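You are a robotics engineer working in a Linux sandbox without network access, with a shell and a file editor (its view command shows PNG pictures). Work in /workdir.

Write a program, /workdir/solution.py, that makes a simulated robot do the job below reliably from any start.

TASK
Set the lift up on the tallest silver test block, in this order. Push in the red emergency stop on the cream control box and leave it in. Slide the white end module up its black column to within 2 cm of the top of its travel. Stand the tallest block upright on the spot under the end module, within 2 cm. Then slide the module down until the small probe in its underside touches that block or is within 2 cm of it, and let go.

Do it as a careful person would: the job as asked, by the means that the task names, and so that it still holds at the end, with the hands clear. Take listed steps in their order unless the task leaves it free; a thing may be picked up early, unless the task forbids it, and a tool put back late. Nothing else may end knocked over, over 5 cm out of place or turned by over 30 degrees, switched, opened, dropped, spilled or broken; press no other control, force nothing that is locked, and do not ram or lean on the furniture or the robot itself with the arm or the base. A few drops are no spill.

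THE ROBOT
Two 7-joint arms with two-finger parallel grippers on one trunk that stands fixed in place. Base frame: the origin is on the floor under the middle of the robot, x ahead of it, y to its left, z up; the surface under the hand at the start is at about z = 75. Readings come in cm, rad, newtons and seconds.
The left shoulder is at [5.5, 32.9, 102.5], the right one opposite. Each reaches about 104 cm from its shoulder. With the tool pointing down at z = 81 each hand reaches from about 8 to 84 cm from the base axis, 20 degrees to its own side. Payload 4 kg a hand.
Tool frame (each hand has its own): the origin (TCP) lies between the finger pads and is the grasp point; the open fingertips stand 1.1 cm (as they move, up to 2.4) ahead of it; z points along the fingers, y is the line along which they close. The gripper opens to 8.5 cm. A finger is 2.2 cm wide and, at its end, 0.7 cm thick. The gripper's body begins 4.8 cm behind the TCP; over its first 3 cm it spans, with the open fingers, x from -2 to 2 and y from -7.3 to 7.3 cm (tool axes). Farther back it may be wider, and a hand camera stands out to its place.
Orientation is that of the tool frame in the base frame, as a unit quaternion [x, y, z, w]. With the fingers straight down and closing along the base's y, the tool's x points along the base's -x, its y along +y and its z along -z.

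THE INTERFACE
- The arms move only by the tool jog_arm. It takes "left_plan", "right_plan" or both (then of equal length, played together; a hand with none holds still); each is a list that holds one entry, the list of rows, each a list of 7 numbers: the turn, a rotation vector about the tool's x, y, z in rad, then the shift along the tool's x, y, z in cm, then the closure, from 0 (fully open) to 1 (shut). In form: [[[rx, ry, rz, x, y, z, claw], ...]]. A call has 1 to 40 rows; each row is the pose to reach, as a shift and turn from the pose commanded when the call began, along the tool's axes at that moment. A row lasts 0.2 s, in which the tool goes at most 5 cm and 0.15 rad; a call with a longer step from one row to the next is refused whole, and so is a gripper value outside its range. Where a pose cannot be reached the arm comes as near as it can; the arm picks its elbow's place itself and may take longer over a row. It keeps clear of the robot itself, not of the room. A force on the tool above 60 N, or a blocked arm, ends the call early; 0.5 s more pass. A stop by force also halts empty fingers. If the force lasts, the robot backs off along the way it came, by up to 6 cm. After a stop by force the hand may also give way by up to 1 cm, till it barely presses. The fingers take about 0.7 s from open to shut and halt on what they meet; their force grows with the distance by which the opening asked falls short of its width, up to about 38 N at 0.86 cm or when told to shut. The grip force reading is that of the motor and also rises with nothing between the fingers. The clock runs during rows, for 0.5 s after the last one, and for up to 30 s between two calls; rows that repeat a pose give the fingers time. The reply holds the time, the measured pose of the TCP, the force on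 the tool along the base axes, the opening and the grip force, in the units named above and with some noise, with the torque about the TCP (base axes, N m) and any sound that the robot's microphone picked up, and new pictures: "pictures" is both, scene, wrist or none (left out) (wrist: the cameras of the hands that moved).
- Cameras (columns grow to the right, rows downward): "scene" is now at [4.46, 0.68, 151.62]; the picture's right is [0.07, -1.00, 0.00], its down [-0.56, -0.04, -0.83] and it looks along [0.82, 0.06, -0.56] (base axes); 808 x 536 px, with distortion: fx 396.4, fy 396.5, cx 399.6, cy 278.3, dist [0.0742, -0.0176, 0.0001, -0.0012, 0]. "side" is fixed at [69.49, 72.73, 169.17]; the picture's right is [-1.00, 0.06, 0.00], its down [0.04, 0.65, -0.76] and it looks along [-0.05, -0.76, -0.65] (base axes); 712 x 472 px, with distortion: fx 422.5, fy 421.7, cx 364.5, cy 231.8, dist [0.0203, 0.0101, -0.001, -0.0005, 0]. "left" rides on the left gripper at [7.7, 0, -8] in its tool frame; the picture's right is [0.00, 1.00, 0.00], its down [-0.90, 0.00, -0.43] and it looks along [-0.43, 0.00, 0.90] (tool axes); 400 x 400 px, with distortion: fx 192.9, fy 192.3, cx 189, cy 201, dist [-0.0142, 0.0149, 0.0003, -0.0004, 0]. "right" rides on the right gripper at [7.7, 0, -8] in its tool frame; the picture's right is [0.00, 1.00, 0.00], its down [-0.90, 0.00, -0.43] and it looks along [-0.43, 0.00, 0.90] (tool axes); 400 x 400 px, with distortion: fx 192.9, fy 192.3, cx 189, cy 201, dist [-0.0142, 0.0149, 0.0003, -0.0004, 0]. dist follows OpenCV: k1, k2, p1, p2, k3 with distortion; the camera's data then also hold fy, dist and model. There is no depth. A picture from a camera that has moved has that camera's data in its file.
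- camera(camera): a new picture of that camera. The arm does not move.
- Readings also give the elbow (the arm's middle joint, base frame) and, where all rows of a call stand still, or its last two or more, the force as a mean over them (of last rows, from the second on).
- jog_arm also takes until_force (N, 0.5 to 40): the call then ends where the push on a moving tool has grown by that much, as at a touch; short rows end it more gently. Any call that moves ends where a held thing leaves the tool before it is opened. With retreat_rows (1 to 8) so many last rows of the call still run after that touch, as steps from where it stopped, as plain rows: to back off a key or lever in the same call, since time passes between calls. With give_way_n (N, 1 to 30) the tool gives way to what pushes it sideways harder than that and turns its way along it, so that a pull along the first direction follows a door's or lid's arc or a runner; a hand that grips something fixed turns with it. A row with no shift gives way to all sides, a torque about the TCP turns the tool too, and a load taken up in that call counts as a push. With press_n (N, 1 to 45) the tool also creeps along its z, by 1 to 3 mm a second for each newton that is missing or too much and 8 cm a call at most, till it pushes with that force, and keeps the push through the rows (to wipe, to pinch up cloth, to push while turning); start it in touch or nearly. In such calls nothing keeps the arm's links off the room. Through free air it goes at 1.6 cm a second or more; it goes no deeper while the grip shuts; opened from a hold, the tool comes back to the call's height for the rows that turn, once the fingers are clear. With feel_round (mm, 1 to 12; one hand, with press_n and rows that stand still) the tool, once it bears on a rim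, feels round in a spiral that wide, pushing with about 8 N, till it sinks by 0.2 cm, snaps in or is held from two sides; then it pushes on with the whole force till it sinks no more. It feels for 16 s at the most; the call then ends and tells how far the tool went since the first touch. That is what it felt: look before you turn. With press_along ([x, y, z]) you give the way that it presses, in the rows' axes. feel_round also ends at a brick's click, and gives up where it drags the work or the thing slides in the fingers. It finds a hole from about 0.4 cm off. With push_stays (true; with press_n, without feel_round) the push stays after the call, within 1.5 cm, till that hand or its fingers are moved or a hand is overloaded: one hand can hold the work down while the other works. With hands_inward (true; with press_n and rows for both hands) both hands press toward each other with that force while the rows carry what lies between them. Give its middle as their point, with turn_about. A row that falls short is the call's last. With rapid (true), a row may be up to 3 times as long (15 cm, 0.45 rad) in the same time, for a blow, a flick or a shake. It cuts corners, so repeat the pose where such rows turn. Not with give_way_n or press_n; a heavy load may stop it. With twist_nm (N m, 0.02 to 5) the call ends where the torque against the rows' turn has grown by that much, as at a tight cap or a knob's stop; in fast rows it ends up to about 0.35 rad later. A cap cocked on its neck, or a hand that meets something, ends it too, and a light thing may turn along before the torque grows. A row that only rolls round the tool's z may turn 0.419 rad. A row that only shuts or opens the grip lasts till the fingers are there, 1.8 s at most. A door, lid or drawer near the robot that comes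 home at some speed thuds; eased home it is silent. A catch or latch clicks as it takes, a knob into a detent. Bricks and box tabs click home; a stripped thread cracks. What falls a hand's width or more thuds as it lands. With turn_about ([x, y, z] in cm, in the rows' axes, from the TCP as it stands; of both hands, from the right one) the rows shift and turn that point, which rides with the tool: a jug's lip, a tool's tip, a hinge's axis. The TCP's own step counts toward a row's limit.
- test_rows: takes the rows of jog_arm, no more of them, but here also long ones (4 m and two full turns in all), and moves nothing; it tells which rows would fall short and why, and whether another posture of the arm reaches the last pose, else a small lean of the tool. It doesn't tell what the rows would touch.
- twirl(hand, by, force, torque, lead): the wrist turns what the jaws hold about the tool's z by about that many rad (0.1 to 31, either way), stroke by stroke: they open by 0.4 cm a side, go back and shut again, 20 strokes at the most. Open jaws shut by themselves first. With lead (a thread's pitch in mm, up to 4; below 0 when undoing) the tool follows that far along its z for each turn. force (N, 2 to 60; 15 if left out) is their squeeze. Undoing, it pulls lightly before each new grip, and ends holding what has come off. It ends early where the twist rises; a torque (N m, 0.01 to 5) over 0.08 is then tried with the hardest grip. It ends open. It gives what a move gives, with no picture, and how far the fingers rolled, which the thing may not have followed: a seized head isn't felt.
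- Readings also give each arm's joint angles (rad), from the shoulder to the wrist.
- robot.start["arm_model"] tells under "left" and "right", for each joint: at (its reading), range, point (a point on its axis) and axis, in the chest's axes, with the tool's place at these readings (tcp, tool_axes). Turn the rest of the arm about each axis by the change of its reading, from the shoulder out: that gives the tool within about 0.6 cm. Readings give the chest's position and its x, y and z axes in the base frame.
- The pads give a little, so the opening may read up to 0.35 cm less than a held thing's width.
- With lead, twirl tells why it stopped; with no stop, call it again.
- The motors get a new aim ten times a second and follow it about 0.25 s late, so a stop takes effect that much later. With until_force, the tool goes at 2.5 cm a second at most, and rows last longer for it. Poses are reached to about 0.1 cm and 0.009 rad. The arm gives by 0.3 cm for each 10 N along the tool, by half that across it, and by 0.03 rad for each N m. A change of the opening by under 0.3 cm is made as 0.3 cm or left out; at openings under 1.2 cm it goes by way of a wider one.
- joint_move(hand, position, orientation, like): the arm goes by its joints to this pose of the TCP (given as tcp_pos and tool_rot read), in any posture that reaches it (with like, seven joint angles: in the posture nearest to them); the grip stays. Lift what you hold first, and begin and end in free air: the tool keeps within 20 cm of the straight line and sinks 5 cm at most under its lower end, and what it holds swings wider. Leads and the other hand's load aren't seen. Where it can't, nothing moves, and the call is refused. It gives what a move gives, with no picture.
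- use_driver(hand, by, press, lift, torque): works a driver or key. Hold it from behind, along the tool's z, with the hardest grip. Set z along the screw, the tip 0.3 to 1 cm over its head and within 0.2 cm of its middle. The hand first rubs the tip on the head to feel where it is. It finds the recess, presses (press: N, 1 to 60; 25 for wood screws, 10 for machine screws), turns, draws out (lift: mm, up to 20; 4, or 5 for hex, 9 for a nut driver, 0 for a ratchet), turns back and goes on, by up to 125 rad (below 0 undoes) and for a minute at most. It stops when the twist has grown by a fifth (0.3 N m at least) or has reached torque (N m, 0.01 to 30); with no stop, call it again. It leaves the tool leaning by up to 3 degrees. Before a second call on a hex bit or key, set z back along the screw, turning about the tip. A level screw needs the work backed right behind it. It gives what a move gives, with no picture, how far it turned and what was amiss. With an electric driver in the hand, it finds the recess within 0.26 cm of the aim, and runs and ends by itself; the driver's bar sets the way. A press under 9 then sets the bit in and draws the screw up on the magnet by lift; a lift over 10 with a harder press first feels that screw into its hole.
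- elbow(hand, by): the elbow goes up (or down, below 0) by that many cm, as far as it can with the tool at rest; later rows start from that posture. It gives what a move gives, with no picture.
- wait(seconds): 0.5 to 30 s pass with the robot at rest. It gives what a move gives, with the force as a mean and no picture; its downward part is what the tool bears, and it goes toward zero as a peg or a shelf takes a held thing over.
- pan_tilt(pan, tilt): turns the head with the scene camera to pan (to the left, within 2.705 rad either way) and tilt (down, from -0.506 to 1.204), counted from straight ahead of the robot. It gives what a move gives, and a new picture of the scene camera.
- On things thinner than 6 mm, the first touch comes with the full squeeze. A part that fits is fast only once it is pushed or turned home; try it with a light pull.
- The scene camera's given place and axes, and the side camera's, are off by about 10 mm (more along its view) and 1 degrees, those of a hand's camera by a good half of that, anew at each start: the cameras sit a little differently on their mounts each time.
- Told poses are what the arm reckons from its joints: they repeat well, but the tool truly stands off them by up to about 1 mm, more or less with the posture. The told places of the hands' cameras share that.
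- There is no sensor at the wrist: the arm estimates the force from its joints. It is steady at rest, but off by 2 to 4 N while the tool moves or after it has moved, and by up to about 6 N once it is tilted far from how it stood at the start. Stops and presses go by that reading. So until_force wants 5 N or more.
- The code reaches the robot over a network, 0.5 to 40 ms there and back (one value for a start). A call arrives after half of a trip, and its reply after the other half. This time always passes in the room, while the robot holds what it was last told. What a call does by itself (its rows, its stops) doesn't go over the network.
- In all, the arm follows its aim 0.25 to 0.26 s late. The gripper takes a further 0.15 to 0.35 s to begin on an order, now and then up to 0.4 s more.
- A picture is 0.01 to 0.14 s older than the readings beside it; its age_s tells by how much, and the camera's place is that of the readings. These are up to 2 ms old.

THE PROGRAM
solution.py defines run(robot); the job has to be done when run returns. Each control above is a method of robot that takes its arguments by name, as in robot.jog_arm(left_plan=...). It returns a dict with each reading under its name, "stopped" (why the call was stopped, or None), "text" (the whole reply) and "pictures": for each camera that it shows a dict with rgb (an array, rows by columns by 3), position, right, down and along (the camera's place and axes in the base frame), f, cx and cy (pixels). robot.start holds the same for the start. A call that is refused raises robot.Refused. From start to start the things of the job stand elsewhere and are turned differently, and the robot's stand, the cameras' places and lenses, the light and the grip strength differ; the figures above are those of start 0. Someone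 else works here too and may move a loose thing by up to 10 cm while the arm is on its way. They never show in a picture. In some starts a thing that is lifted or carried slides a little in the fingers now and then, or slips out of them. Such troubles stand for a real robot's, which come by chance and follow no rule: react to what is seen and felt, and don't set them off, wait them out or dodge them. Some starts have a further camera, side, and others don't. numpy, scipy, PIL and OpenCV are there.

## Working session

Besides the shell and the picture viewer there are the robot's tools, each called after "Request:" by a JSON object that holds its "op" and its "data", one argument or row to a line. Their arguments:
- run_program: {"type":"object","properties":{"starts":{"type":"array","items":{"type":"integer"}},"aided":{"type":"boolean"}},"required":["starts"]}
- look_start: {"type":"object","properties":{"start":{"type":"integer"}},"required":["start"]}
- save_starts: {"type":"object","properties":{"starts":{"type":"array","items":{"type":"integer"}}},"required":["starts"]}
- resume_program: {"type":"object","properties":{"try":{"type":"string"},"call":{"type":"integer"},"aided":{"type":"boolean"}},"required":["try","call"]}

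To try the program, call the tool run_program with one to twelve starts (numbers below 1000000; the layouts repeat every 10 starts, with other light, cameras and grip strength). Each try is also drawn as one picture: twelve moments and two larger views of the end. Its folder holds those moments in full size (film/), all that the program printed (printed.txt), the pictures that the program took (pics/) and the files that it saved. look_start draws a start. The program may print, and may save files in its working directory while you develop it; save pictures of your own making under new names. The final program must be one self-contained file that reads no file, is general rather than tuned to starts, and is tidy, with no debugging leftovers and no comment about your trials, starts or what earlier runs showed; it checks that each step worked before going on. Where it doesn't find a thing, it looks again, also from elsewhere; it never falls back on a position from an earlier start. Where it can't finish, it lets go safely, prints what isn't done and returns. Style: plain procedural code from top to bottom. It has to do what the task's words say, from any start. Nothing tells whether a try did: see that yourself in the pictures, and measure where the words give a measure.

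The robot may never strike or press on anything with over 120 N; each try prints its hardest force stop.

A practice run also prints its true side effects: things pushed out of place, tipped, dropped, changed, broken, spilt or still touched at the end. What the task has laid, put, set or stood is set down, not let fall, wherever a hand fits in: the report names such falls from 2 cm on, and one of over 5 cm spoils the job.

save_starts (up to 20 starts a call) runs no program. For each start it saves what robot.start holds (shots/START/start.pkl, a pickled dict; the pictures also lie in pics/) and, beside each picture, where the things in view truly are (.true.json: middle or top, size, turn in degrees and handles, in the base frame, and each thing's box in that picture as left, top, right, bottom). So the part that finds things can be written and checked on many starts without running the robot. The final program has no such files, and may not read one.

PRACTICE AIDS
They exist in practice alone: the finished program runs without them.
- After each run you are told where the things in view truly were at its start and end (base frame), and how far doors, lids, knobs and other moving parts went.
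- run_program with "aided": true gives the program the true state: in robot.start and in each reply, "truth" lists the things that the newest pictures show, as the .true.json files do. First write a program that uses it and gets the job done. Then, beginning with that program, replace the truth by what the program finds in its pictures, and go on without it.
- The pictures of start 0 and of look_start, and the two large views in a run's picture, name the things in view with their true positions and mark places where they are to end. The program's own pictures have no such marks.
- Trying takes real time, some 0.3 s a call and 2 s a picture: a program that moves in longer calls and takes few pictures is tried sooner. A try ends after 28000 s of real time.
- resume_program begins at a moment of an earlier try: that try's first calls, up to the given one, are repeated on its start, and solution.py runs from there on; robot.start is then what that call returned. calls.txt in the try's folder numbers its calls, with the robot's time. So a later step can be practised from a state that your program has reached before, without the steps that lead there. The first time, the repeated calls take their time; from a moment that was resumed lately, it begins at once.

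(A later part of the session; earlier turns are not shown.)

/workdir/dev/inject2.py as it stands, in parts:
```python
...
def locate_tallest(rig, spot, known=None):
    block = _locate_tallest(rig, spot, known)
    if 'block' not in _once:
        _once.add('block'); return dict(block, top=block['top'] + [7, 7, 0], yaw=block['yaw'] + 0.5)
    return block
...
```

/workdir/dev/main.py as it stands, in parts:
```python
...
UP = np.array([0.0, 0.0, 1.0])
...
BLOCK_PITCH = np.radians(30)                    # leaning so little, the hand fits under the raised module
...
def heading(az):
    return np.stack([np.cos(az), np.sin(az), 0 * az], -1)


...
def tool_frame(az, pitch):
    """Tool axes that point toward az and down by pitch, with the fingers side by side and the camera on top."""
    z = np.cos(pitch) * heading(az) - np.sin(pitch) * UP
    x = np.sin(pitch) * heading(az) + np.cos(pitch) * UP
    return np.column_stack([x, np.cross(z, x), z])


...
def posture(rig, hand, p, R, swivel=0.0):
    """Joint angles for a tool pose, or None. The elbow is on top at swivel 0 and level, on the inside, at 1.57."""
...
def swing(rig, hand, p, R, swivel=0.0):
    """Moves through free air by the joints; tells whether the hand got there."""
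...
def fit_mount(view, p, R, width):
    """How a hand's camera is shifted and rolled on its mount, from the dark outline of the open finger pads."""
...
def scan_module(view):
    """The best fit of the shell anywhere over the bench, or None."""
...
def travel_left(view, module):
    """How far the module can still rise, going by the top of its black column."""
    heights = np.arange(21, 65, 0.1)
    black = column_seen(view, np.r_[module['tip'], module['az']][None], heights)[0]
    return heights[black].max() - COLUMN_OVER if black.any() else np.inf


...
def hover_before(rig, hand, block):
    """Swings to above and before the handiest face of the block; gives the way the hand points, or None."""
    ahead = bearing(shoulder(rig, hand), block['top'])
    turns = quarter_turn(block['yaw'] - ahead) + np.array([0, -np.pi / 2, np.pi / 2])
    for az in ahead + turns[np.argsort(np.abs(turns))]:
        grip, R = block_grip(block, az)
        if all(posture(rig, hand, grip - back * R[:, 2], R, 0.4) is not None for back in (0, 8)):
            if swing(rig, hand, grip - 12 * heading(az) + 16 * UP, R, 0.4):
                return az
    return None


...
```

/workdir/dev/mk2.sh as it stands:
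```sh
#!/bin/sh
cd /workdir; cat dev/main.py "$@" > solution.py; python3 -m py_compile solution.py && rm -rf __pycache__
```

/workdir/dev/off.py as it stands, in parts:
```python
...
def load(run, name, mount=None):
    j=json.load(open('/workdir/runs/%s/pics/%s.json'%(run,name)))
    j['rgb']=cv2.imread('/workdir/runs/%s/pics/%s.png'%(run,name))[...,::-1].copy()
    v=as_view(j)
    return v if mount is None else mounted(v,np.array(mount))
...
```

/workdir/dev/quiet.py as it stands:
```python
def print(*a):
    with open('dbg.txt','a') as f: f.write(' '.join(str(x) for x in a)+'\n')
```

```bash
cd /workdir; cat > /tmp/t.py <<'E'
import sys,pickle; sys.path.insert(0,'dev')
from main import *
np.set_printoptions(suppress=True,precision=2,linewidth=160)
s=pickle.load(open('shots/7/start.pkl','rb'))
rig={'now':s,'arms':s['arm_model']}
print(np.array(rig['arms']['right']['range']).T)
for p,az in (([52.36,-8.71,98.26],17),([52.58,-8.93,98.2],18),([52.6,-8.3,98.2],17),([52.23, 6.25, 98.42],11),([55,-3,98.2],-7)):
  for sw in (0,0.4,0.8,1.2):
    print(p,az,sw,posture(rig,'right',np.array(p),tool_frame(np.radians(az),BLOCK_PITCH),sw))
print(posture(rig,'left',np.array([48.69, 38.74, 100.4]),tool_frame(np.radians(-3),np.radians(43)),0))
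E
python3 /tmp/t.py; grep -h "swing( right.*p30" runs/011_start27/dbg.txt | cut -c1-200
```

```text
[[-3.05 -2.2  -3.05  0.03 -3.05 -2.04 -3.05]
 [ 3.05  2.2   3.05  2.53  3.05  2.04  3.05]]
[52.36, -8.71, 98.26] 17 0 [ 0.5   0.34 -0.21  2.38 -0.61 -0.7   0.35]
[52.36, -8.71, 98.26] 17 0.4 None
[52.36, -8.71, 98.26] 17 0.8 None
[52.36, -8.71, 98.26] 17 1.2 None
[52.58, -8.93, 98.2] 18 0 [ 0.39  0.35 -0.31  2.38 -0.59 -0.71  0.37]
[52.58, -8.93, 98.2] 18 0.4 None
[52.58, -8.93, 98.2] 18 0.8 None
[52.58, -8.93, 98.2] 18 1.2 None
[52.6, -8.3, 98.2] 17 0 [ 0.67  0.33  0.    2.38 -0.54 -0.66  0.25]
[52.6, -8.3, 98.2] 17 0.4 [ 0.85  0.33  0.22  2.38 -0.46 -0.62  0.14]
[52.6, -8.3, 98.2] 17 0.8 None
[52.6, -8.3, 98.2] 17 1.2 None
[52.23, 6.25, 98.42] 11 0 [ 1.04  0.52  0.    1.99 -1.33 -0.73  0.73]
[52.23, 6.25, 98.42] 11 0.4 [ 1.33  0.53  0.4   2.   -1.34 -0.54  0.66]
[52.23, 6.25, 98.42] 11 0.8 [ 1.6   0.62  0.8   2.01 -1.29 -0.32  0.52]
[52.23, 6.25, 98.42] 11 1.2 [ 1.8   0.81  1.2   2.01  0.11 -0.06 -1.01]
[55, -3, 98.2] -7 0 [ 0.98  0.53 -0.    1.97 -1.55 -0.88  0.76]
[55, -3, 98.2] -7 0.4 [ 1.26  0.55  0.4   1.98 -1.63 -0.68  0.77]
[55, -3, 98.2] -7 0.8 [ 1.53  0.64  0.8   1.99  1.37  0.45 -2.31]
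[55, -3, 98.2] -7 1.2 [ 1.74  0.84  1.22  2.    0.63  0.15 -1.66]
None
    swing( right [52.58, -8.93, 98.2] R(az18,p30) 0.40 ) -> False | t131.6 [53.32, -21.77, 102.91] F[-1.3, 0.0, 1.4] w8.51 q[-0.97, 0.22, -1.2, 2.19, 0.27, 0.07, -0.01]  
    swing( right [67.63, -16.76, 98.2] R(az108,p30) 0.40 ) -> True | t140.6 [67.61, -16.74, 98.17] F[0.0, -0.5, 0.6] w8.51 q[-0.12, 1.2, 0.06, 0.51, 2.13, -1.89, -1.22]  
```

```bash
cd /workdir; python3 - <<'E'
p='dev/main.py'; s=open(p).read()
old='''            if swing(rig, hand, grip - 12 * heading(az) + 16 * UP, R, 0.4):
'''
new='''            if any(swing(rig, hand, grip - back * heading(az) + 16 * UP, R, 0.4) for back in (12, 8)):
'''
assert old in s; open(p,'w').write(s.replace(old,new))
E
dev/mk2.sh dev/trace.py
```

```text
(no output)
```

Request:
{"op": "run_program", "data": {
  "starts": [217,327,437,512,624,738,843,956,1061,1179]
}}

```text
start 217: the program ran to its end; ended at 188 s after 89 calls; force stops 0; side effects: none; picture: runs/024_start217/film.png
truly, at the start (base frame, cm): emergency stop middle [70.1, 30.3, 81.5], slid to 0.0 (shut 0.0, open 0.7); end module middle [111.2, -8.1, 95.1], slid to 2.0 (shut 0.0, open 28.0); tall test block middle [64.2, -5.2, 80.5], turned -72.0 degrees; spot under the end module top [94.8, -6.5, 75.0], turned -90.0 degrees; network plug tab middle [33.4, -35.9, 77.0], turned to -0.0 degrees (shut 0.0, open 14.0); network plug middle [33.4, -35.8, 76.2], turned -174.0 degrees; laptop lid middle [36.5, -55.9, 78.5], turned to -0.0 degrees (shut -1.0, open 135.0); short test block middle [55.0, 50.0, 78.7], turned -93.0 degrees; speed dial middle [64.2, 29.7, 80.4], turned to 70.0 degrees (shut 0.0, open 70.0); down button middle [63.8, 37.3, 79.8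], slid to -0.0 (shut 0.0, open 0.3); probe button middle [64.1, 34.0, 79.8], slid to -0.0 (shut 0.0, open 0.3); laptop middle [36.9, -55.8, 76.8], turned -84.0 degrees; usb stick middle [51.4, 18.3, 75.4], turned -20.0 degrees; power switch middle [64.2, 41.8, 79.8], turned to 20.0 degrees (shut 0.0, open 20.0); up button middle [66.6, 37.6, 79.8], slid to -0.0 (shut 0.0, open 0.3); cycle button middle [67.0, 34.3, 79.8], slid to -0.0 (shut 0.0, open 0.3)
truly, at the end (base frame, cm): emergency stop middle [70.1, 30.3, 80.8], slid to 0.7 (shut 0.0, open 0.7); end module middle [111.2, -8.1, 98.1], slid to 5.02 (shut 0.0, open 28.0); tall test block middle [95.0, -6.4, 80.5], turned -74.0 degrees; spot under the end module top [94.8, -6.5, 75.0], turned -90.0 degrees; laptop lid middle [36.5, -55.9, 78.5], turned to -0.0 degrees (shut -1.0, open 135.0); short test block middle [55.0, 50.0, 78.7], turned -93.0 degrees; laptop middle [36.9, -55.8, 76.8], turned -84.0 degrees; middle test block middle [63.0, 51.5, 79.5], turned -88.0 degrees; power switch middle [64.2, 41.8, 79.8], turned to 20.0 degrees (shut 0.0, open 20.0); down button middle [63.8, 37.3, 79.8], slid to -0.0 (shut 0.0, open 0.3); network plug middle [33.4, -35.8, 76.2], turned -174.0 degrees; up button middle [66.6, 37.6, 79.8], slid to -0.0 (shut 0.0, open 0.3); probe button middle [64.1, 34.0, 79.8], slid to -0.0 (shut 0.0, open 0.3); cycle button middle [67.0, 34.3, 79.8], slid to -0.0 (shut 0.0, open 0.3); speed dial middle [64.2, 29.7, 80.4], turned to 70.0 degrees (shut 0.0, open 70.0)
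truly, parts that move: emergency stop slides from 0 (shut) to 7 (open) mm: 0 at the start, 0 to 7 on the way, 7 at the end; end module slides from 0 (shut) to 280 (open) mm: 20 at the start, 20 to 280 on the way, 50.2 at the end; network plug tab turns from 0 (shut) to 14 (open) degrees: -0 at the start, -0 to -0 on the way, -0 at the end; laptop lid turns from -1 (shut) to 135 (open) degrees: -0 at the start, -0 to -0 on the way, -0 at the end; speed dial turns from 0 (shut) to 70 (open) degrees: 70 at the start, 70 to 70 on the way, 70 at the end; down button slides from 0 (shut) to 3 (open) mm: -0 at the start, -0 to -0 on the way, -0 at the end; probe button slides from 0 (shut) to 3 (open) mm: -0 at the start, -0 to -0 on the way, -0 at the end; power switch turns from 0 (shut) to 20 (open) degrees: 20 at the start, 20 to 20 on the way, 20 at the end
Done: the block stands 0.1 cm off the spot, and the probe is 0.8 cm over it.

start 327: the program ran to its end; ended at 196 s after 88 calls; force stops 0; side effects: none; picture: runs/024_start327/film.png
truly, at the start (base frame, cm): emergency stop middle [70.1, 30.3, 81.5], slid to 0.0 (shut 0.0, open 0.7); end module middle [111.2, -8.1, 95.1], slid to 2.0 (shut 0.0, open 28.0); tall test block middle [64.2, -5.2, 80.5], turned -72.0 degrees; spot under the end module top [94.8, -6.5, 75.0], turned -90.0 degrees; network plug tab middle [33.4, -35.9, 77.0], turned to -0.0 degrees (shut 0.0, open 14.0); network plug middle [33.4, -35.8, 76.2], turned -174.0 degrees; laptop lid middle [36.5, -55.9, 78.5], turned to -0.0 degrees (shut -1.0, open 135.0); short test block middle [55.0, 50.0, 78.7], turned -93.0 degrees; speed dial middle [64.2, 29.7, 80.4], turned to 70.0 degrees (shut 0.0, open 70.0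); down button middle [63.8, 37.3, 79.8], slid to -0.0 (shut 0.0, open 0.3); probe button middle [64.1, 34.0, 79.8], slid to -0.0 (shut 0.0, open 0.3); laptop middle [36.9, -55.8, 76.8], turned -84.0 degrees; usb stick middle [51.4, 18.3, 75.4], turned -20.0 degrees; power switch middle [64.2, 41.8, 79.8], turned to 20.0 degrees (shut 0.0, open 20.0); up button middle [66.6, 37.6, 79.8], slid to -0.0 (shut 0.0, open 0.3); cycle button middle [67.0, 34.3, 79.8], slid to -0.0 (shut 0.0, open 0.3)
truly, at the end (base frame, cm): emergency stop middle [70.1, 30.3, 80.8], slid to 0.7 (shut 0.0, open 0.7); end module middle [111.2, -8.1, 98.1], slid to 5.06 (shut 0.0, open 28.0); tall test block middle [94.8, -6.5, 80.5], turned -74.0 degrees; spot under the end module top [94.8, -6.5, 75.0], turned -90.0 degrees; short test block middle [55.0, 50.0, 78.7], turned -93.0 degrees; laptop lid middle [36.5, -55.9, 78.5], turned to -0.0 degrees (shut -1.0, open 135.0); laptop middle [36.9, -55.8, 76.8], turned -84.0 degrees; middle test block middle [63.0, 51.5, 79.5], turned -88.0 degrees; power switch middle [64.2, 41.8, 79.8], turned to 20.0 degrees (shut 0.0, open 20.0); down button middle [63.8, 37.3, 79.8], slid to -0.0 (shut 0.0, open 0.3); network plug middle [33.4, -35.8, 76.2], turned -174.0 degrees; up button middle [66.6, 37.6, 79.8], slid to -0.0 (shut 0.0, open 0.3); probe button middle [64.1, 34.0, 79.8], slid to -0.0 (shut 0.0, open 0.3); cycle button middle [67.0, 34.3, 79.8], slid to -0.0 (shut 0.0, open 0.3); speed dial middle [64.2, 29.7, 80.4], turned to 70.0 degrees (shut 0.0, open 70.0)
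truly, parts that move: emergency stop slides from 0 (shut) to 7 (open) mm: 0 at the start, 0 to 7 on the way, 7 at the end; end module slides from 0 (shut) to 280 (open) mm: 20 at the start, 20 to 280 on the way, 50.6 at the end; network plug tab turns from 0 (shut) to 14 (open) degrees: -0 at the start, -0 to -0 on the way, -0 at the end; laptop lid turns from -1 (shut) to 135 (open) degrees: -0 at the start, -0 to -0 on the way, -0 at the end; speed dial turns from 0 (shut) to 70 (open) degrees: 70 at the start, 70 to 70 on the way, 70 at the end; down button slides from 0 (shut) to 3 (open) mm: -0 at the start, -0 to -0 on the way, -0 at the end; probe button slides from 0 (shut) to 3 (open) mm: -0 at the start, -0 to -0 on the way, -0 at the end; power switch turns from 0 (shut) to 20 (open) degrees: 20 at the start, 20 to 20 on the way, 20 at the end
Done: the block stands 0.2 cm off the spot, and the probe is 0.8 cm over it.

start 437: the program ran to its end; ended at 189 s after 87 calls; force stops 0; side effects: none; picture: runs/024_start437/film.png
truly, at the start (base frame, cm): emergency stop middle [70.1, 30.3, 81.5], slid to 0.0 (shut 0.0, open 0.7); end module middle [111.2, -8.1, 95.1], slid to 2.0 (shut 0.0, open 28.0); tall test block middle [64.2, -5.2, 80.5], turned -72.0 degrees; spot under the end module top [94.8, -6.5, 75.0], turned -90.0 degrees; network plug middle [33.4, -35.8, 76.2], turned -174.0 degrees; laptop lid middle [36.5, -55.9, 78.5], turned to -0.0 degrees (shut -1.0, open 135.0); short test block middle [55.0, 50.0, 78.7], turned -93.0 degrees; speed dial middle [64.2, 29.7, 80.4], turned to 70.0 degrees (shut 0.0, open 70.0); down button middle [63.8, 37.3, 79.8], slid to -0.0 (shut 0.0, open 0.3); probe button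 middle [64.1, 34.0, 79.8], slid to -0.0 (shut 0.0, open 0.3); laptop middle [36.9, -55.8, 76.8], turned -84.0 degrees; usb stick middle [51.4, 18.3, 75.4], turned -20.0 degrees; power switch middle [64.2, 41.8, 79.8], turned to 20.0 degrees (shut 0.0, open 20.0); up button middle [66.6, 37.6, 79.8], slid to -0.0 (shut 0.0, open 0.3); cycle button middle [67.0, 34.3, 79.8], slid to -0.0 (shut 0.0, open 0.3)
truly, at the end (base frame, cm): emergency stop middle [70.1, 30.3, 80.8], slid to 0.7 (shut 0.0, open 0.7); end module middle [111.2, -8.1, 97.7], slid to 4.64 (shut 0.0, open 28.0); tall test block middle [95.1, -6.5, 80.5], turned -73.0 degrees; spot under the end module top [94.8, -6.5, 75.0], turned -90.0 degrees; laptop lid middle [36.5, -55.9, 78.5], turned to -0.0 degrees (shut -1.0, open 135.0); short test block middle [55.0, 50.0, 78.7], turned -93.0 degrees; laptop middle [36.9, -55.8, 76.8], turned -84.0 degrees; middle test block middle [63.0, 51.5, 79.5], turned -88.0 degrees; power switch middle [64.2, 41.8, 79.8], turned to 20.0 degrees (shut 0.0, open 20.0); down button middle [63.8, 37.3, 79.8], slid to -0.0 (shut 0.0, open 0.3); network plug middle [33.4, -35.8, 76.2], turned -174.0 degrees; up button middle [66.6, 37.6, 79.8], slid to -0.0 (shut 0.0, open 0.3); probe button middle [64.1, 34.0, 79.8], slid to -0.0 (shut 0.0, open 0.3); cycle button middle [67.0, 34.3, 79.8], slid to -0.0 (shut 0.0, open 0.3); speed dial middle [64.2, 29.7, 80.4], turned to 70.0 degrees (shut 0.0, open 70.0)
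truly, parts that move: emergency stop slides from 0 (shut) to 7 (open) mm: 0 at the start, 0 to 7 on the way, 7 at the end; end module slides from 0 (shut) to 280 (open) mm: 20 at the start, 20 to 280 on the way, 46.4 at the end; laptop lid turns from -1 (shut) to 135 (open) degrees: -0 at the start, -0 to -0 on the way, -0 at the end; speed dial turns from 0 (shut) to 70 (open) degrees: 70 at the start, 70 to 70 on the way, 70 at the end; down button slides from 0 (shut) to 3 (open) mm: -0 at the start, -0 to -0 on the way, -0 at the end; probe button slides from 0 (shut) to 3 (open) mm: -0 at the start, -0 to -0 on the way, -0 at the end; power switch turns from 0 (shut) to 20 (open) degrees: 20 at the start, 20 to 20 on the way, 20 at the end; up button slides from 0 (shut) to 3 (open) mm: -0 at the start, -0 to -0 on the way, -0 at the end
Done: the block stands 0.1 cm off the spot, and the probe is 0.5 cm over it.

start 512: the program ran to its end; ended at 199 s after 88 calls; force stops 0; side effects: none; picture: runs/024_start512/film.png
truly, at the start (base frame, cm): emergency stop middle [70.1, 25.3, 81.5], slid to 0.0 (shut 0.0, open 0.7); end module middle [111.2, -13.1, 95.1], slid to 2.0 (shut 0.0, open 28.0); tall test block middle [52.2, 5.2, 80.5], turned -3.0 degrees; spot under the end module top [94.8, -11.5, 75.0], turned -90.0 degrees; network plug tab middle [33.4, -40.9, 77.0], turned to -0.0 degrees (shut 0.0, open 14.0); network plug middle [33.4, -40.8, 76.2], turned -174.0 degrees; short test block middle [55.0, 45.0, 78.7], turned -93.0 degrees; down button middle [63.8, 32.3, 79.8], slid to -0.0 (shut 0.0, open 0.3); power switch middle [64.2, 36.8, 79.8], turned to 20.0 degrees (shut 0.0, open 20.0); probe button middle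 [64.1, 29.0, 79.8], slid to -0.0 (shut 0.0, open 0.3); speed dial middle [64.2, 24.7, 80.4], turned to 70.0 degrees (shut 0.0, open 70.0); laptop lid middle [36.5, -60.9, 78.5], turned to -0.0 degrees (shut -1.0, open 135.0); middle test block middle [63.0, 46.5, 79.5], turned -88.0 degrees; up button middle [66.6, 32.6, 79.8], slid to -0.0 (shut 0.0, open 0.3); cycle button middle [67.0, 29.3, 79.8], slid to -0.0 (shut 0.0, open 0.3)
truly, at the end (base frame, cm): emergency stop middle [70.1, 25.3, 80.8], slid to 0.7 (shut 0.0, open 0.7); end module middle [111.2, -13.1, 98.0], slid to 4.97 (shut 0.0, open 28.0); tall test block middle [95.1, -11.5, 80.5], turned 13.0 degrees; spot under the end module top [94.8, -11.5, 75.0], turned -90.0 degrees; short test block middle [55.0, 45.0, 78.7], turned -93.0 degrees; laptop lid middle [36.5, -60.9, 78.5], turned to -0.0 degrees (shut -1.0, open 135.0); middle test block middle [63.0, 46.5, 79.5], turned -88.0 degrees; laptop middle [36.9, -60.8, 76.8], turned -84.0 degrees; network plug tab middle [33.4, -40.9, 77.0], turned to -0.0 degrees (shut 0.0, open 14.0); network plug middle [33.4, -40.8, 76.2], turned -174.0 degrees; power switch middle [64.2, 36.8, 79.8], turned to 20.0 degrees (shut 0.0, open 20.0); down button middle [63.8, 32.3, 79.8], slid to -0.0 (shut 0.0, open 0.3); up button middle [66.6, 32.6, 79.8], slid to -0.0 (shut 0.0, open 0.3)
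truly, parts that move: emergency stop slides from 0 (shut) to 7 (open) mm: 0 at the start, 0 to 7 on the way, 7 at the end; end module slides from 0 (shut) to 280 (open) mm: 20 at the start, 20 to 280 on the way, 49.7 at the end; network plug tab turns from 0 (shut) to 14 (open) degrees: -0 at the start, -0 to -0 on the way, -0 at the end; down button slides from 0 (shut) to 3 (open) mm: -0 at the start, -0 to -0 on the way, -0 at the end; power switch turns from 0 (shut) to 20 (open) degrees: 20 at the start, 20 to 20 on the way, 20 at the end; probe button slides from 0 (shut) to 3 (open) mm: -0 at the start, -0 to -0 on the way, -0 at the end; speed dial turns from 0 (shut) to 70 (open) degrees: 70 at the start, 70 to 70 on the way, 70 at the end; laptop lid turns from -1 (shut) to 135 (open) degrees: -0 at the start, -0 to -0 on the way, -0 at the end
Done: the block stands 0.1 cm off the spot, and the probe is 0.7 cm over it.

start 624: the program ran to its end; ended at 193 s after 89 calls; force stops 0; side effects: none; picture: runs/024_start624/film.png
truly, at the start (base frame, cm): emergency stop middle [70.1, 20.3, 81.5], slid to 0.0 (shut 0.0, open 0.7); end module middle [111.2, -18.1, 95.1], slid to 2.0 (shut 0.0, open 28.0); tall test block middle [51.2, -14.3, 80.5], turned -123.0 degrees; spot under the end module top [94.8, -16.5, 75.0], turned -90.0 degrees; network plug tab middle [33.4, -45.9, 77.0], turned to -0.0 degrees (shut 0.0, open 14.0); network plug middle [33.4, -45.8, 76.2], turned -174.0 degrees; short test block middle [55.0, 40.0, 78.7], turned -93.0 degrees; power switch middle [64.2, 31.8, 79.8], turned to 20.0 degrees (shut 0.0, open 20.0); down button middle [63.8, 27.3, 79.8], slid to -0.0 (shut 0.0, open 0.3); middle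 test block middle [63.0, 41.5, 79.5], turned -88.0 degrees; probe button middle [64.1, 24.0, 79.8], slid to -0.0 (shut 0.0, open 0.3); speed dial middle [64.2, 19.7, 80.4], turned to 70.0 degrees (shut 0.0, open 70.0); up button middle [66.6, 27.6, 79.8], slid to -0.0 (shut 0.0, open 0.3)
truly, at the end (base frame, cm): emergency stop middle [70.1, 20.3, 80.8], slid to 0.7 (shut 0.0, open 0.7); end module middle [111.2, -18.1, 98.2], slid to 5.15 (shut 0.0, open 28.0); tall test block middle [95.0, -16.5, 80.5], turned -170.0 degrees; spot under the end module top [94.8, -16.5, 75.0], turned -90.0 degrees; short test block middle [55.0, 40.0, 78.7], turned -93.0 degrees; laptop lid middle [36.5, -65.9, 78.5], turned to -0.0 degrees (shut -1.0, open 135.0); network plug tab middle [33.4, -45.9, 77.0], turned to -0.0 degrees (shut 0.0, open 14.0); network plug middle [33.4, -45.8, 76.2], turned -174.0 degrees; middle test block middle [63.0, 41.5, 79.5], turned -88.0 degrees; laptop middle [36.9, -65.8, 76.8], turned -84.0 degrees; power switch middle [64.2, 31.8, 79.8], turned to 20.0 degrees (shut 0.0, open 20.0)
truly, parts that move: emergency stop slides from 0 (shut) to 7 (open) mm: 0 at the start, 0 to 7 on the way, 7 at the end; end module slides from 0 (shut) to 280 (open) mm: 20 at the start, 20 to 280 on the way, 51.5 at the end; network plug tab turns from 0 (shut) to 14 (open) degrees: -0 at the start, -0 to -0 on the way, -0 at the end; power switch turns from 0 (shut) to 20 (open) degrees: 20 at the start, 20 to 20 on the way, 20 at the end; down button slides from 0 (shut) to 3 (open) mm: -0 at the start, -0 to -0 on the way, -0 at the end; probe button slides from 0 (shut) to 3 (open) mm: -0 at the start, -0 to -0 on the way, -0 at the end; speed dial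 turns from 0 (shut) to 70 (open) degrees: 70 at the start, 70 to 70 on the way, 70 at the end; up button slides from 0 (shut) to 3 (open) mm: -0 at the start, -0 to -0 on the way, -0 at the end
Done: the block stands 0.1 cm off the spot, and the probe is 0.8 cm over it.

start 738: the program ran to its end; ended at 189 s after 89 calls; force stops 0; side effects: none; picture: runs/024_start738/film.png
truly, at the start (base frame, cm): emergency stop middle [70.1, 20.3, 81.5], slid to 0.0 (shut 0.0, open 0.7); end module middle [111.2, -18.1, 95.1], slid to 2.0 (shut 0.0, open 28.0); tall test block middle [51.2, 0.8, 80.5], turned 95.0 degrees; spot under the end module top [94.8, -16.5, 75.0], turned -90.0 degrees; network plug middle [33.4, -45.8, 76.2], turned -174.0 degrees; short test block middle [55.0, 40.0, 78.7], turned -93.0 degrees; power switch middle [64.2, 31.8, 79.8], turned to 20.0 degrees (shut 0.0, open 20.0); down button middle [63.8, 27.3, 79.8], slid to -0.0 (shut 0.0, open 0.3); middle test block middle [63.0, 41.5, 79.5], turned -88.0 degrees; probe button middle [64.1, 24.0, 79.8], slid to -0.0 (shut 0.0, open 0.3); speed dial middle [64.2, 19.7, 80.4], turned to 70.0 degrees (shut 0.0, open 70.0); up button middle [66.6, 27.6, 79.8], slid to -0.0 (shut 0.0, open 0.3)
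truly, at the end (base frame, cm): emergency stop middle [70.1, 20.3, 80.8], slid to 0.7 (shut 0.0, open 0.7); end module middle [111.2, -18.1, 98.0], slid to 4.91 (shut 0.0, open 28.0); tall test block middle [94.9, -16.4, 80.5], turned 101.0 degrees; spot under the end module top [94.8, -16.5, 75.0], turned -90.0 degrees; short test block middle [55.0, 40.0, 78.7], turned -93.0 degrees; laptop lid middle [36.5, -65.9, 78.5], turned to -0.0 degrees (shut -1.0, open 135.0); network plug middle [33.4, -45.8, 76.2], turned -174.0 degrees; middle test block middle [63.0, 41.5, 79.5], turned -88.0 degrees; laptop middle [36.9, -65.8, 76.8], turned -84.0 degrees; power switch middle [64.2, 31.8, 79.8], turned to 20.0 degrees (shut 0.0, open 20.0)
truly, parts that move: emergency stop slides from 0 (shut) to 7 (open) mm: 0 at the start, 0 to 7 on the way, 7 at the end; end module slides from 0 (shut) to 280 (open) mm: 20 at the start, 20 to 280 on the way, 49.1 at the end; power switch turns from 0 (shut) to 20 (open) degrees: 20 at the start, 20 to 20 on the way, 20 at the end; down button slides from 0 (shut) to 3 (open) mm: -0 at the start, -0 to -0 on the way, -0 at the end; probe button slides from 0 (shut) to 3 (open) mm: -0 at the start, -0 to -0 on the way, -0 at the end; speed dial turns from 0 (shut) to 70 (open) degrees: 70 at the start, 70 to 70 on the way, 70 at the end; up button slides from 0 (shut) to 3 (open) mm: -0 at the start, -0 to -0 on the way, -0 at the end; laptop lid turns from -1 (shut) to 135 (open) degrees: -0 at the start, -0 to -0 on the way, -0 at the end
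Done: the block stands 0.1 cm off the spot, and the probe is 0.8 cm over it.

start 843: the program ran to its end; ended at 190 s after 86 calls; force stops 0; side effects: none; picture: runs/024_start843/film.png
truly, at the start (base frame, cm): emergency stop middle [70.1, 25.3, 81.5], slid to 0.0 (shut 0.0, open 0.7); end module middle [111.2, -13.1, 95.1], slid to 2.0 (shut 0.0, open 28.0); tall test block middle [65.6, -12.4, 80.5], turned -134.0 degrees; spot under the end module top [94.8, -11.5, 75.0], turned -90.0 degrees; network plug tab middle [33.4, -40.9, 77.0], turned to -0.0 degrees (shut 0.0, open 14.0); network plug middle [33.4, -40.8, 76.2], turned -174.0 degrees; short test block middle [55.0, 45.0, 78.7], turned -93.0 degrees; down button middle [63.8, 32.3, 79.8], slid to -0.0 (shut 0.0, open 0.3); power switch middle [64.2, 36.8, 79.8], turned to 20.0 degrees (shut 0.0, open 20.0); probe button middle [64.1, 29.0, 79.8], slid to -0.0 (shut 0.0, open 0.3); speed dial middle [64.2, 24.7, 80.4], turned to 70.0 degrees (shut 0.0, open 70.0); laptop lid middle [36.5, -60.9, 78.5], turned to -0.0 degrees (shut -1.0, open 135.0); middle test block middle [63.0, 46.5, 79.5], turned -88.0 degrees; up button middle [66.6, 32.6, 79.8], slid to -0.0 (shut 0.0, open 0.3); cycle button middle [67.0, 29.3, 79.8], slid to -0.0 (shut 0.0, open 0.3)
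truly, at the end (base frame, cm): emergency stop middle [70.1, 25.3, 80.8], slid to 0.7 (shut 0.0, open 0.7); end module middle [111.2, -13.1, 98.4], slid to 5.35 (shut 0.0, open 28.0); tall test block middle [94.9, -11.3, 80.5], turned -166.0 degrees; spot under the end module top [94.8, -11.5, 75.0], turned -90.0 degrees; short test block middle [55.0, 45.0, 78.7], turned -93.0 degrees; laptop lid middle [36.5, -60.9, 78.5], turned to -0.0 degrees (shut -1.0, open 135.0); middle test block middle [63.0, 46.5, 79.5], turned -88.0 degrees; laptop middle [36.9, -60.8, 76.8], turned -84.0 degrees; network plug middle [33.4, -40.8, 76.2], turned -174.0 degrees; power switch middle [64.2, 36.8, 79.8], turned to 20.0 degrees (shut 0.0, open 20.0); down button middle [63.8, 32.3, 79.8], slid to -0.0 (shut 0.0, open 0.3); up button middle [66.6, 32.6, 79.8], slid to -0.0 (shut 0.0, open 0.3)
truly, parts that move: emergency stop slides from 0 (shut) to 7 (open) mm: 0 at the start, 0 to 7 on the way, 7 at the end; end module slides from 0 (shut) to 280 (open) mm: 20 at the start, 20 to 280 on the way, 53.5 at the end; network plug tab turns from 0 (shut) to 14 (open) degrees: -0 at the start, -0 to -0 on the way, -0 at the end; down button slides from 0 (shut) to 3 (open) mm: -0 at the start, -0 to -0 on the way, -0 at the end; power switch turns from 0 (shut) to 20 (open) degrees: 20 at the start, 20 to 20 on the way, 20 at the end; probe button slides from 0 (shut) to 3 (open) mm: -0 at the start, -0 to -0 on the way, -0 at the end; speed dial turns from 0 (shut) to 70 (open) degrees: 70 at the start, 70 to 70 on the way, 70 at the end; laptop lid turns from -1 (shut) to 135 (open) degrees: -0 at the start, -0 to -0 on the way, -0 at the end
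Done: the block stands 0.1 cm off the spot, and the probe is 0.5 cm over it.

start 956: the program ran to its end; ended at 190 s after 87 calls; force stops 0; side effects: none; picture: runs/024_start956/film.png
truly, at the start (base frame, cm): emergency stop middle [70.1, 20.3, 81.5], slid to 0.0 (shut 0.0, open 0.7); end module middle [111.2, -18.1, 95.1], slid to 2.0 (shut 0.0, open 28.0); tall test block middle [64.8, -5.0, 80.5], turned -36.0 degrees; spot under the end module top [94.8, -16.5, 75.0], turned -90.0 degrees; network plug tab middle [33.4, -45.9, 77.0], turned to -0.0 degrees (shut 0.0, open 14.0); network plug middle [33.4, -45.8, 76.2], turned -174.0 degrees; short test block middle [55.0, 40.0, 78.7], turned -93.0 degrees; power switch middle [64.2, 31.8, 79.8], turned to 20.0 degrees (shut 0.0, open 20.0); down button middle [63.8, 27.3, 79.8], slid to -0.0 (shut 0.0, open 0.3); middle test block middle [63.0, 41.5, 79.5], turned -88.0 degrees; probe button middle [64.1, 24.0, 79.8], slid to -0.0 (shut 0.0, open 0.3); speed dial middle [64.2, 19.7, 80.4], turned to 70.0 degrees (shut 0.0, open 70.0); up button middle [66.6, 27.6, 79.8], slid to -0.0 (shut 0.0, open 0.3)
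truly, at the end (base frame, cm): emergency stop middle [70.1, 20.3, 80.8], slid to 0.7 (shut 0.0, open 0.7); end module middle [111.2, -18.1, 98.0], slid to 4.97 (shut 0.0, open 28.0); tall test block middle [95.0, -16.6, 80.5], turned -80.0 degrees; spot under the end module top [94.8, -16.5, 75.0], turned -90.0 degrees; short test block middle [55.0, 40.0, 78.7], turned -93.0 degrees; laptop lid middle [36.5, -65.9, 78.5], turned to -0.0 degrees (shut -1.0, open 135.0); network plug middle [33.4, -45.8, 76.2], turned -174.0 degrees; middle test block middle [63.0, 41.5, 79.5], turned -88.0 degrees; laptop middle [36.9, -65.8, 76.8], turned -84.0 degrees; power switch middle [64.2, 31.8, 79.8], turned to 20.0 degrees (shut 0.0, open 20.0)
truly, parts that move: emergency stop slides from 0 (shut) to 7 (open) mm: 0 at the start, 0 to 7 on the way, 7 at the end; end module slides from 0 (shut) to 280 (open) mm: 20 at the start, 20 to 280 on the way, 49.7 at the end; network plug tab turns from 0 (shut) to 14 (open) degrees: -0 at the start, -0 to -0 on the way, -0 at the end; power switch turns from 0 (shut) to 20 (open) degrees: 20 at the start, 20 to 20 on the way, 20 at the end; down button slides from 0 (shut) to 3 (open) mm: -0 at the start, -0 to -0 on the way, -0 at the end; probe button slides from 0 (shut) to 3 (open) mm: -0 at the start, -0 to -0 on the way, -0 at the end; speed dial turns from 0 (shut) to 70 (open) degrees: 70 at the start, 70 to 70 on the way, 70 at the end; up button slides from 0 (shut) to 3 (open) mm: -0 at the start, -0 to -0 on the way, -0 at the end
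Done: the block stands 0.1 cm off the spot, and the probe is 0.8 cm over it.

start 1061: the program ran to its end; ended at 187 s after 87 calls; force stops 0; side effects: none; picture: runs/024_start1061/film.png
truly, at the start (base frame, cm): emergency stop middle [70.1, 25.3, 81.5], slid to 0.0 (shut 0.0, open 0.7); end module middle [111.2, -13.1, 95.1], slid to 2.0 (shut 0.0, open 28.0); tall test block middle [63.4, -10.6, 80.5], turned -5.0 degrees; spot under the end module top [94.8, -11.5, 75.0], turned -90.0 degrees; network plug tab middle [33.4, -40.9, 77.0], turned to -0.0 degrees (shut 0.0, open 14.0); network plug middle [33.4, -40.8, 76.2], turned -174.0 degrees; short test block middle [55.0, 45.0, 78.7], turned -93.0 degrees; down button middle [63.8, 32.3, 79.8], slid to -0.0 (shut 0.0, open 0.3); power switch middle [64.2, 36.8, 79.8], turned to 20.0 degrees (shut 0.0, open 20.0); probe button middle [64.1, 29.0, 79.8], slid to -0.0 (shut 0.0, open 0.3); speed dial middle [64.2, 24.7, 80.4], turned to 70.0 degrees (shut 0.0, open 70.0); laptop lid middle [36.5, -60.9, 78.5], turned to -0.0 degrees (shut -1.0, open 135.0); middle test block middle [63.0, 46.5, 79.5], turned -88.0 degrees; up button middle [66.6, 32.6, 79.8], slid to -0.0 (shut 0.0, open 0.3); cycle button middle [67.0, 29.3, 79.8], slid to -0.0 (shut 0.0, open 0.3)
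truly, at the end (base frame, cm): emergency stop middle [70.1, 25.3, 80.8], slid to 0.7 (shut 0.0, open 0.7); end module middle [111.2, -13.1, 98.4], slid to 5.31 (shut 0.0, open 28.0); tall test block middle [95.0, -11.3, 80.5], turned 14.0 degrees; spot under the end module top [94.8, -11.5, 75.0], turned -90.0 degrees; short test block middle [55.0, 45.0, 78.7], turned -93.0 degrees; laptop lid middle [36.5, -60.9, 78.5], turned to -0.0 degrees (shut -1.0, open 135.0); middle test block middle [63.0, 46.5, 79.5], turned -88.0 degrees; laptop middle [36.9, -60.8, 76.8], turned -84.0 degrees; network plug tab middle [33.4, -40.9, 77.0], turned to -0.0 degrees (shut 0.0, open 14.0); network plug middle [33.4, -40.8, 76.2], turned -174.0 degrees; power switch middle [64.2, 36.8, 79.8], turned to 20.0 degrees (shut 0.0, open 20.0); down button middle [63.8, 32.3, 79.8], slid to -0.0 (shut 0.0, open 0.3); up button middle [66.6, 32.6, 79.8], slid to -0.0 (shut 0.0, open 0.3)
truly, parts that move: emergency stop slides from 0 (shut) to 7 (open) mm: 0 at the start, 0 to 7 on the way, 7 at the end; end module slides from 0 (shut) to 280 (open) mm: 20 at the start, 20 to 280 on the way, 53.1 at the end; network plug tab turns from 0 (shut) to 14 (open) degrees: -0 at the start, -0 to -0 on the way, -0 at the end; down button slides from 0 (shut) to 3 (open) mm: -0 at the start, -0 to -0 on the way, -0 at the end; power switch turns from 0 (shut) to 20 (open) degrees: 20 at the start, 20 to 20 on the way, 20 at the end; probe button slides from 0 (shut) to 3 (open) mm: -0 at the start, -0 to -0 on the way, -0 at the end; speed dial turns from 0 (shut) to 70 (open) degrees: 70 at the start, 70 to 70 on the way, 70 at the end; laptop lid turns from -1 (shut) to 135 (open) degrees: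 -0 at the start, -0 to -0 on the way, -0 at the end
Done: the block stands 0.1 cm off the spot, and the probe is 1.0 cm over it.

start 1179: the program ran to its end; ended at 203 s after 88 calls; force stops 0; side effects: none; picture: runs/024_start1179/film.png
truly, at the start (base frame, cm): emergency stop middle [70.1, 25.3, 81.5], slid to 0.0 (shut 0.0, open 0.7); end module middle [111.2, -13.1, 95.1], slid to 2.0 (shut 0.0, open 28.0); tall test block middle [62.5, -2.4, 80.5], turned 180.0 degrees; spot under the end module top [94.8, -11.5, 75.0], turned -90.0 degrees; network plug tab middle [33.4, -40.9, 77.0], turned to -0.0 degrees (shut 0.0, open 14.0); network plug middle [33.4, -40.8, 76.2], turned -174.0 degrees; short test block middle [55.0, 45.0, 78.7], turned -93.0 degrees; down button middle [63.8, 32.3, 79.8], slid to -0.0 (shut 0.0, open 0.3); probe button middle [64.1, 29.0, 79.8], slid to -0.0 (shut 0.0, open 0.3); power switch middle [64.2, 36.8, 79.8], turned to 20.0 degrees (shut 0.0, open 20.0); speed dial middle [64.2, 24.7, 80.4], turned to 70.0 degrees (shut 0.0, open 70.0); laptop lid middle [36.5, -60.9, 78.5], turned to -0.0 degrees (shut -1.0, open 135.0); middle test block middle [63.0, 46.5, 79.5], turned -88.0 degrees; up button middle [66.6, 32.6, 79.8], slid to -0.0 (shut 0.0, open 0.3); cycle button middle [67.0, 29.3, 79.8], slid to -0.0 (shut 0.0, open 0.3)
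truly, at the end (base frame, cm): emergency stop middle [70.1, 25.3, 80.8], slid to 0.7 (shut 0.0, open 0.7); end module middle [111.2, -13.1, 97.6], slid to 4.55 (shut 0.0, open 28.0); tall test block middle [95.1, -11.3, 80.5], turned -166.0 degrees; spot under the end module top [94.8, -11.5, 75.0], turned -90.0 degrees; short test block middle [55.0, 45.0, 78.7], turned -93.0 degrees; laptop lid middle [36.5, -60.9, 78.5], turned to -0.0 degrees (shut -1.0, open 135.0); middle test block middle [63.0, 46.5, 79.5], turned -88.0 degrees; laptop middle [36.9, -60.8, 76.8], turned -84.0 degrees; network plug middle [33.4, -40.8, 76.2], turned -174.0 degrees; power switch middle [64.2, 36.8, 79.8], turned to 20.0 degrees (shut 0.0, open 20.0); down button middle [63.8, 32.3, 79.8], slid to -0.0 (shut 0.0, open 0.3); up button middle [66.6, 32.6, 79.8], slid to -0.0 (shut 0.0, open 0.3)
truly, parts that move: emergency stop slides from 0 (shut) to 7 (open) mm: 0 at the start, 0 to 7 on the way, 7 at the end; end module slides from 0 (shut) to 280 (open) mm: 20 at the start, 20 to 280 on the way, 45.5 at the end; network plug tab turns from 0 (shut) to 14 (open) degrees: -0 at the start, -0 to -0 on the way, -0 at the end; down button slides from 0 (shut) to 3 (open) mm: -0 at the start, -0 to -0 on the way, -0 at the end; probe button slides from 0 (shut) to 3 (open) mm: -0 at the start, -0 to -0 on the way, -0 at the end; power switch turns from 0 (shut) to 20 (open) degrees: 20 at the start, 20 to 20 on the way, 20 at the end; speed dial turns from 0 (shut) to 70 (open) degrees: 70 at the start, 70 to 70 on the way, 70 at the end; laptop lid turns from -1 (shut) to 135 (open) degrees: -0 at the start, -0 to -0 on the way, -0 at the end
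Done: the block stands 0.2 cm off the spot, and the probe is 0.5 cm over it.
```

```bash
cd /workdir; python3 - <<'E'
import re,glob
for d in sorted(glob.glob('runs/024_*')):
    L=open(d+'/dbg.txt').read().split('\n')
    f=lambda pat:[float(m.group(1)) for l in L for m in [re.search(pat,l)] if m]
    mounts=f(r'^fit_mount.*score=([\d.]+)}$')
    scan=f(r'^scan_module.*score=([\d.]+)')
    handfit=[float(re.findall(r'score=([-\d.]+)',l)[-1]) for l in L if l.startswith('fit_module') and '1.50] 4' not in l]
    held=[float(re.findall(r'([-\d.]+)\]$',l)[-1]) for l in L if 'held fit' in l]
    fb=sorted([float(re.findall(r'score=([-\d.]+)',l)[-1]) for l in L if l.startswith('fit_block')],reverse=True)
    tall=f(r'^locate_tallest.*score=([\d.]+)')
    print(d[9:], 'mount',mounts,'scan',scan,'hand',min(handfit),'left',f(r'^travel_left.*-> ([-\d.]+)'),'held',min(held),'tall',tall,'nearbar',[x for x in fb if 1.2<x<1.75],'Fswing',sum('swing' in l and '-> False' in l for l in L))
E
grep -h "swing( right.*p30" runs/024_start{217,327,437}/dbg.txt | cut -c1-100
```

```text
start1061 mount [4.25, 3.88] scan [1.99] hand 1.25 left [0.0] held 2.96 tall [1.9] nearbar [] Fswing 0
start1179 mount [5.01, 5.03] scan [2.09] hand 1.49 left [0.4] held 3.42 tall [2.09] nearbar [] Fswing 0
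start217 mount [3.74, 3.36, 1.86, 2.15, 1.37, 3.61] scan [2.0] hand 1.53 left [0.4] held 3.05 tall [1.86] nearbar [] Fswing 0
start327 mount [4.52, 4.59] scan [1.89] hand 1.6 left [-0.3] held 3.29 tall [1.97] nearbar [] Fswing 0
start437 mount [4.99, 4.12] scan [2.01] hand 1.38 left [0.3] held 2.77 tall [1.82] nearbar [] Fswing 0
start512 mount [4.7, 4.82] scan [1.88] hand 1.51 left [0.4] held 3.22 tall [2.08] nearbar [] Fswing 0
start624 mount [4.67, 4.97] scan [2.11] hand 1.58 left [0.1] held 2.8 tall [2.05] nearbar [1.64] Fswing 0
start738 mount [5.08, 5.12] scan [2.15] hand 1.6 left [-0.5] held 3.19 tall [2.14] nearbar [] Fswing 0
start843 mount [4.84, 4.25] scan [2.16] hand 1.39 left [0.0] held 3.03 tall [1.95] nearbar [] Fswing 0
start956 mount [4.79, 4.37] scan [1.97] hand 1.34 left [0.1] held 3.0 tall [2.01] nearbar [] Fswing 0
    swing( right [52.98, -8.8, 98.33] R(az18,p30) 0.40 ) -> True | t128.3 [52.96, -8.82, 98.35] F[-3
    swing( right [52.64, -8.88, 98.27] R(az17,p30) 0.40 ) -> True | t135.0 [52.62, -8.93, 98.29] F[0
    swing( right [52.99, -8.53, 98.38] R(az17,p30) 0.40 ) -> True | t129.3 [53.01, -8.57, 98.33] F[-
```

```bash
cd /workdir; grep -h "^fit_module" runs/024_start1061/dbg.txt | grep -v "1.50\] 4" | cut -c1-160; grep -h "score=1.64" runs/024_start624/dbg.txt | cut -c1-160; ls runs/024_start1061/pics/*right.png | xargs -n1 basename | tr '\n' ' '; python3 - <<'E'
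import sys,glob,json; sys.path.insert(0,'dev')
import numpy as np, cv2
ims=[];
for run in ('024_start1061','024_start956','012_start28','024_start327'):
    fs=[f for f in sorted(glob.glob(f'runs/{run}/pics/*right.json')) if 'true' not in f]
    sel=[f for f in fs if abs(json.load(open(f))['along'][2]+0.43)<0.03 and json.load(open(f))['position'][0]>60]
    row=[cv2.resize(cv2.imread(f[:-5]+'.png'),(250,250),interpolation=cv2.INTER_AREA) for f in sel[:5]]
    ims.append(np.hstack(row))
cv2.imwrite('v/mods.png',np.vstack(ims))
E
```

```text
fit_module(<view> {tip=[97.16, -11.16, 85.01] az=-0.08 score=1.99} [2.50 2 2] 14 ) -> {tip=[94.89, -11.32, 83.82] az=-0.09 score=1.67}
fit_module(<view> {tip=[94.89, -11.32, 83.82] az=-0.09 score=1.67} [0.60 0.60 0.40] 6 ) -> {tip=[94.91, -11.37, 83.8] az=-0.09 score=1.31}
fit_module(<view> {tip=[94.91, -11.37, 109.67] az=-0.09 score=1.31} [0.20 0.20 0.40] 6 ) -> {tip=[94.87, -11.34, 109.78] az=-0.09 score=1.25}
fit_module(<view> {tip=[94.87, -11.34, 109.78] az=-0.09 score=1.25} [0.60 0.60 0.40] 6 ) -> {tip=[94.9, -11.32, 109.75] az=-0.09 score=1.43}
fit_module(<view> {tip=[94.9, -11.32, 87.01] az=-0.09 score=1.43} [0.20 0.20 0.40] 6 ) -> {tip=[94.95, -11.37, 87.05] az=-0.09 score=1.43}
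fit_block({top=[51.15, -14.04, 85.76] yaw=1.05 score=3.21} <arr> ) -> {top=[51.24, -14.22, 85.86] yaw=0.99 score=1.64}
take_block( right {top=[51.35, -14.24, 85.76] yaw=1.01 score=2.05} ) -> [{top=[51.24, -14.22, 85.86] yaw=0.99 score=1.64} True]
carry_block( right {top=[51.24, -14.22, 85.86] yaw=0.99 score=1.64} [94.9, -16.52, 109.84] ) -> {top=[94.95, -16.48, 85.86] yaw=0.18 score=1.64}
000_right.png 028_right.png 030_right.png 050_right.png 065_right.png 067_right.png 070_right.png 072_right.png 077_right.png 080_right.png 082_right.png 085_right.png 091_right.png 094_right.png 104_right.png 107_right.png Traceback (most recent call last):
  File "<stdin>", line 9, in <module>
    return _nx.concatenate(arrs, 0, dtype=dtype, casting=casting)
           ~~~~~~~~~~~~~~~^^^^^^^^^^^^^^^^^^^^^^^^^^^^^^^^^^^^^^^
ValueError: all the input array dimensions except for the concatenation axis must match exactly, but along dimension 1, the array at index 0 has size 1250 and the array at index 2 has size 1000
```

View /workdir/v/mods.png

```text
The path /workdir/v/mods.png does not exist. Please provide a valid path.
```

```bash
cd /workdir; python3 - <<'E'
import sys,glob,json; sys.path.insert(0,'dev')
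import numpy as np, cv2
ims=[];
for run in ('024_start1061','024_start956','024_start327'):
    fs=[f for f in sorted(glob.glob(f'runs/{run}/pics/*right.json')) if 'true' not in f]
    sel=[f for f in fs if abs(json.load(open(f))['along'][2]+0.43)<0.03 and json.load(open(f))['position'][0]>60]
    row=[cv2.resize(cv2.imread(f[:-5]+'.png'),(280,280),interpolation=cv2.INTER_AREA) for f in sel[1:5]]
    ims.append(np.hstack(row))
cv2.imwrite('v/mods.png',np.vstack(ims))
E
```

```text
(no output)
```

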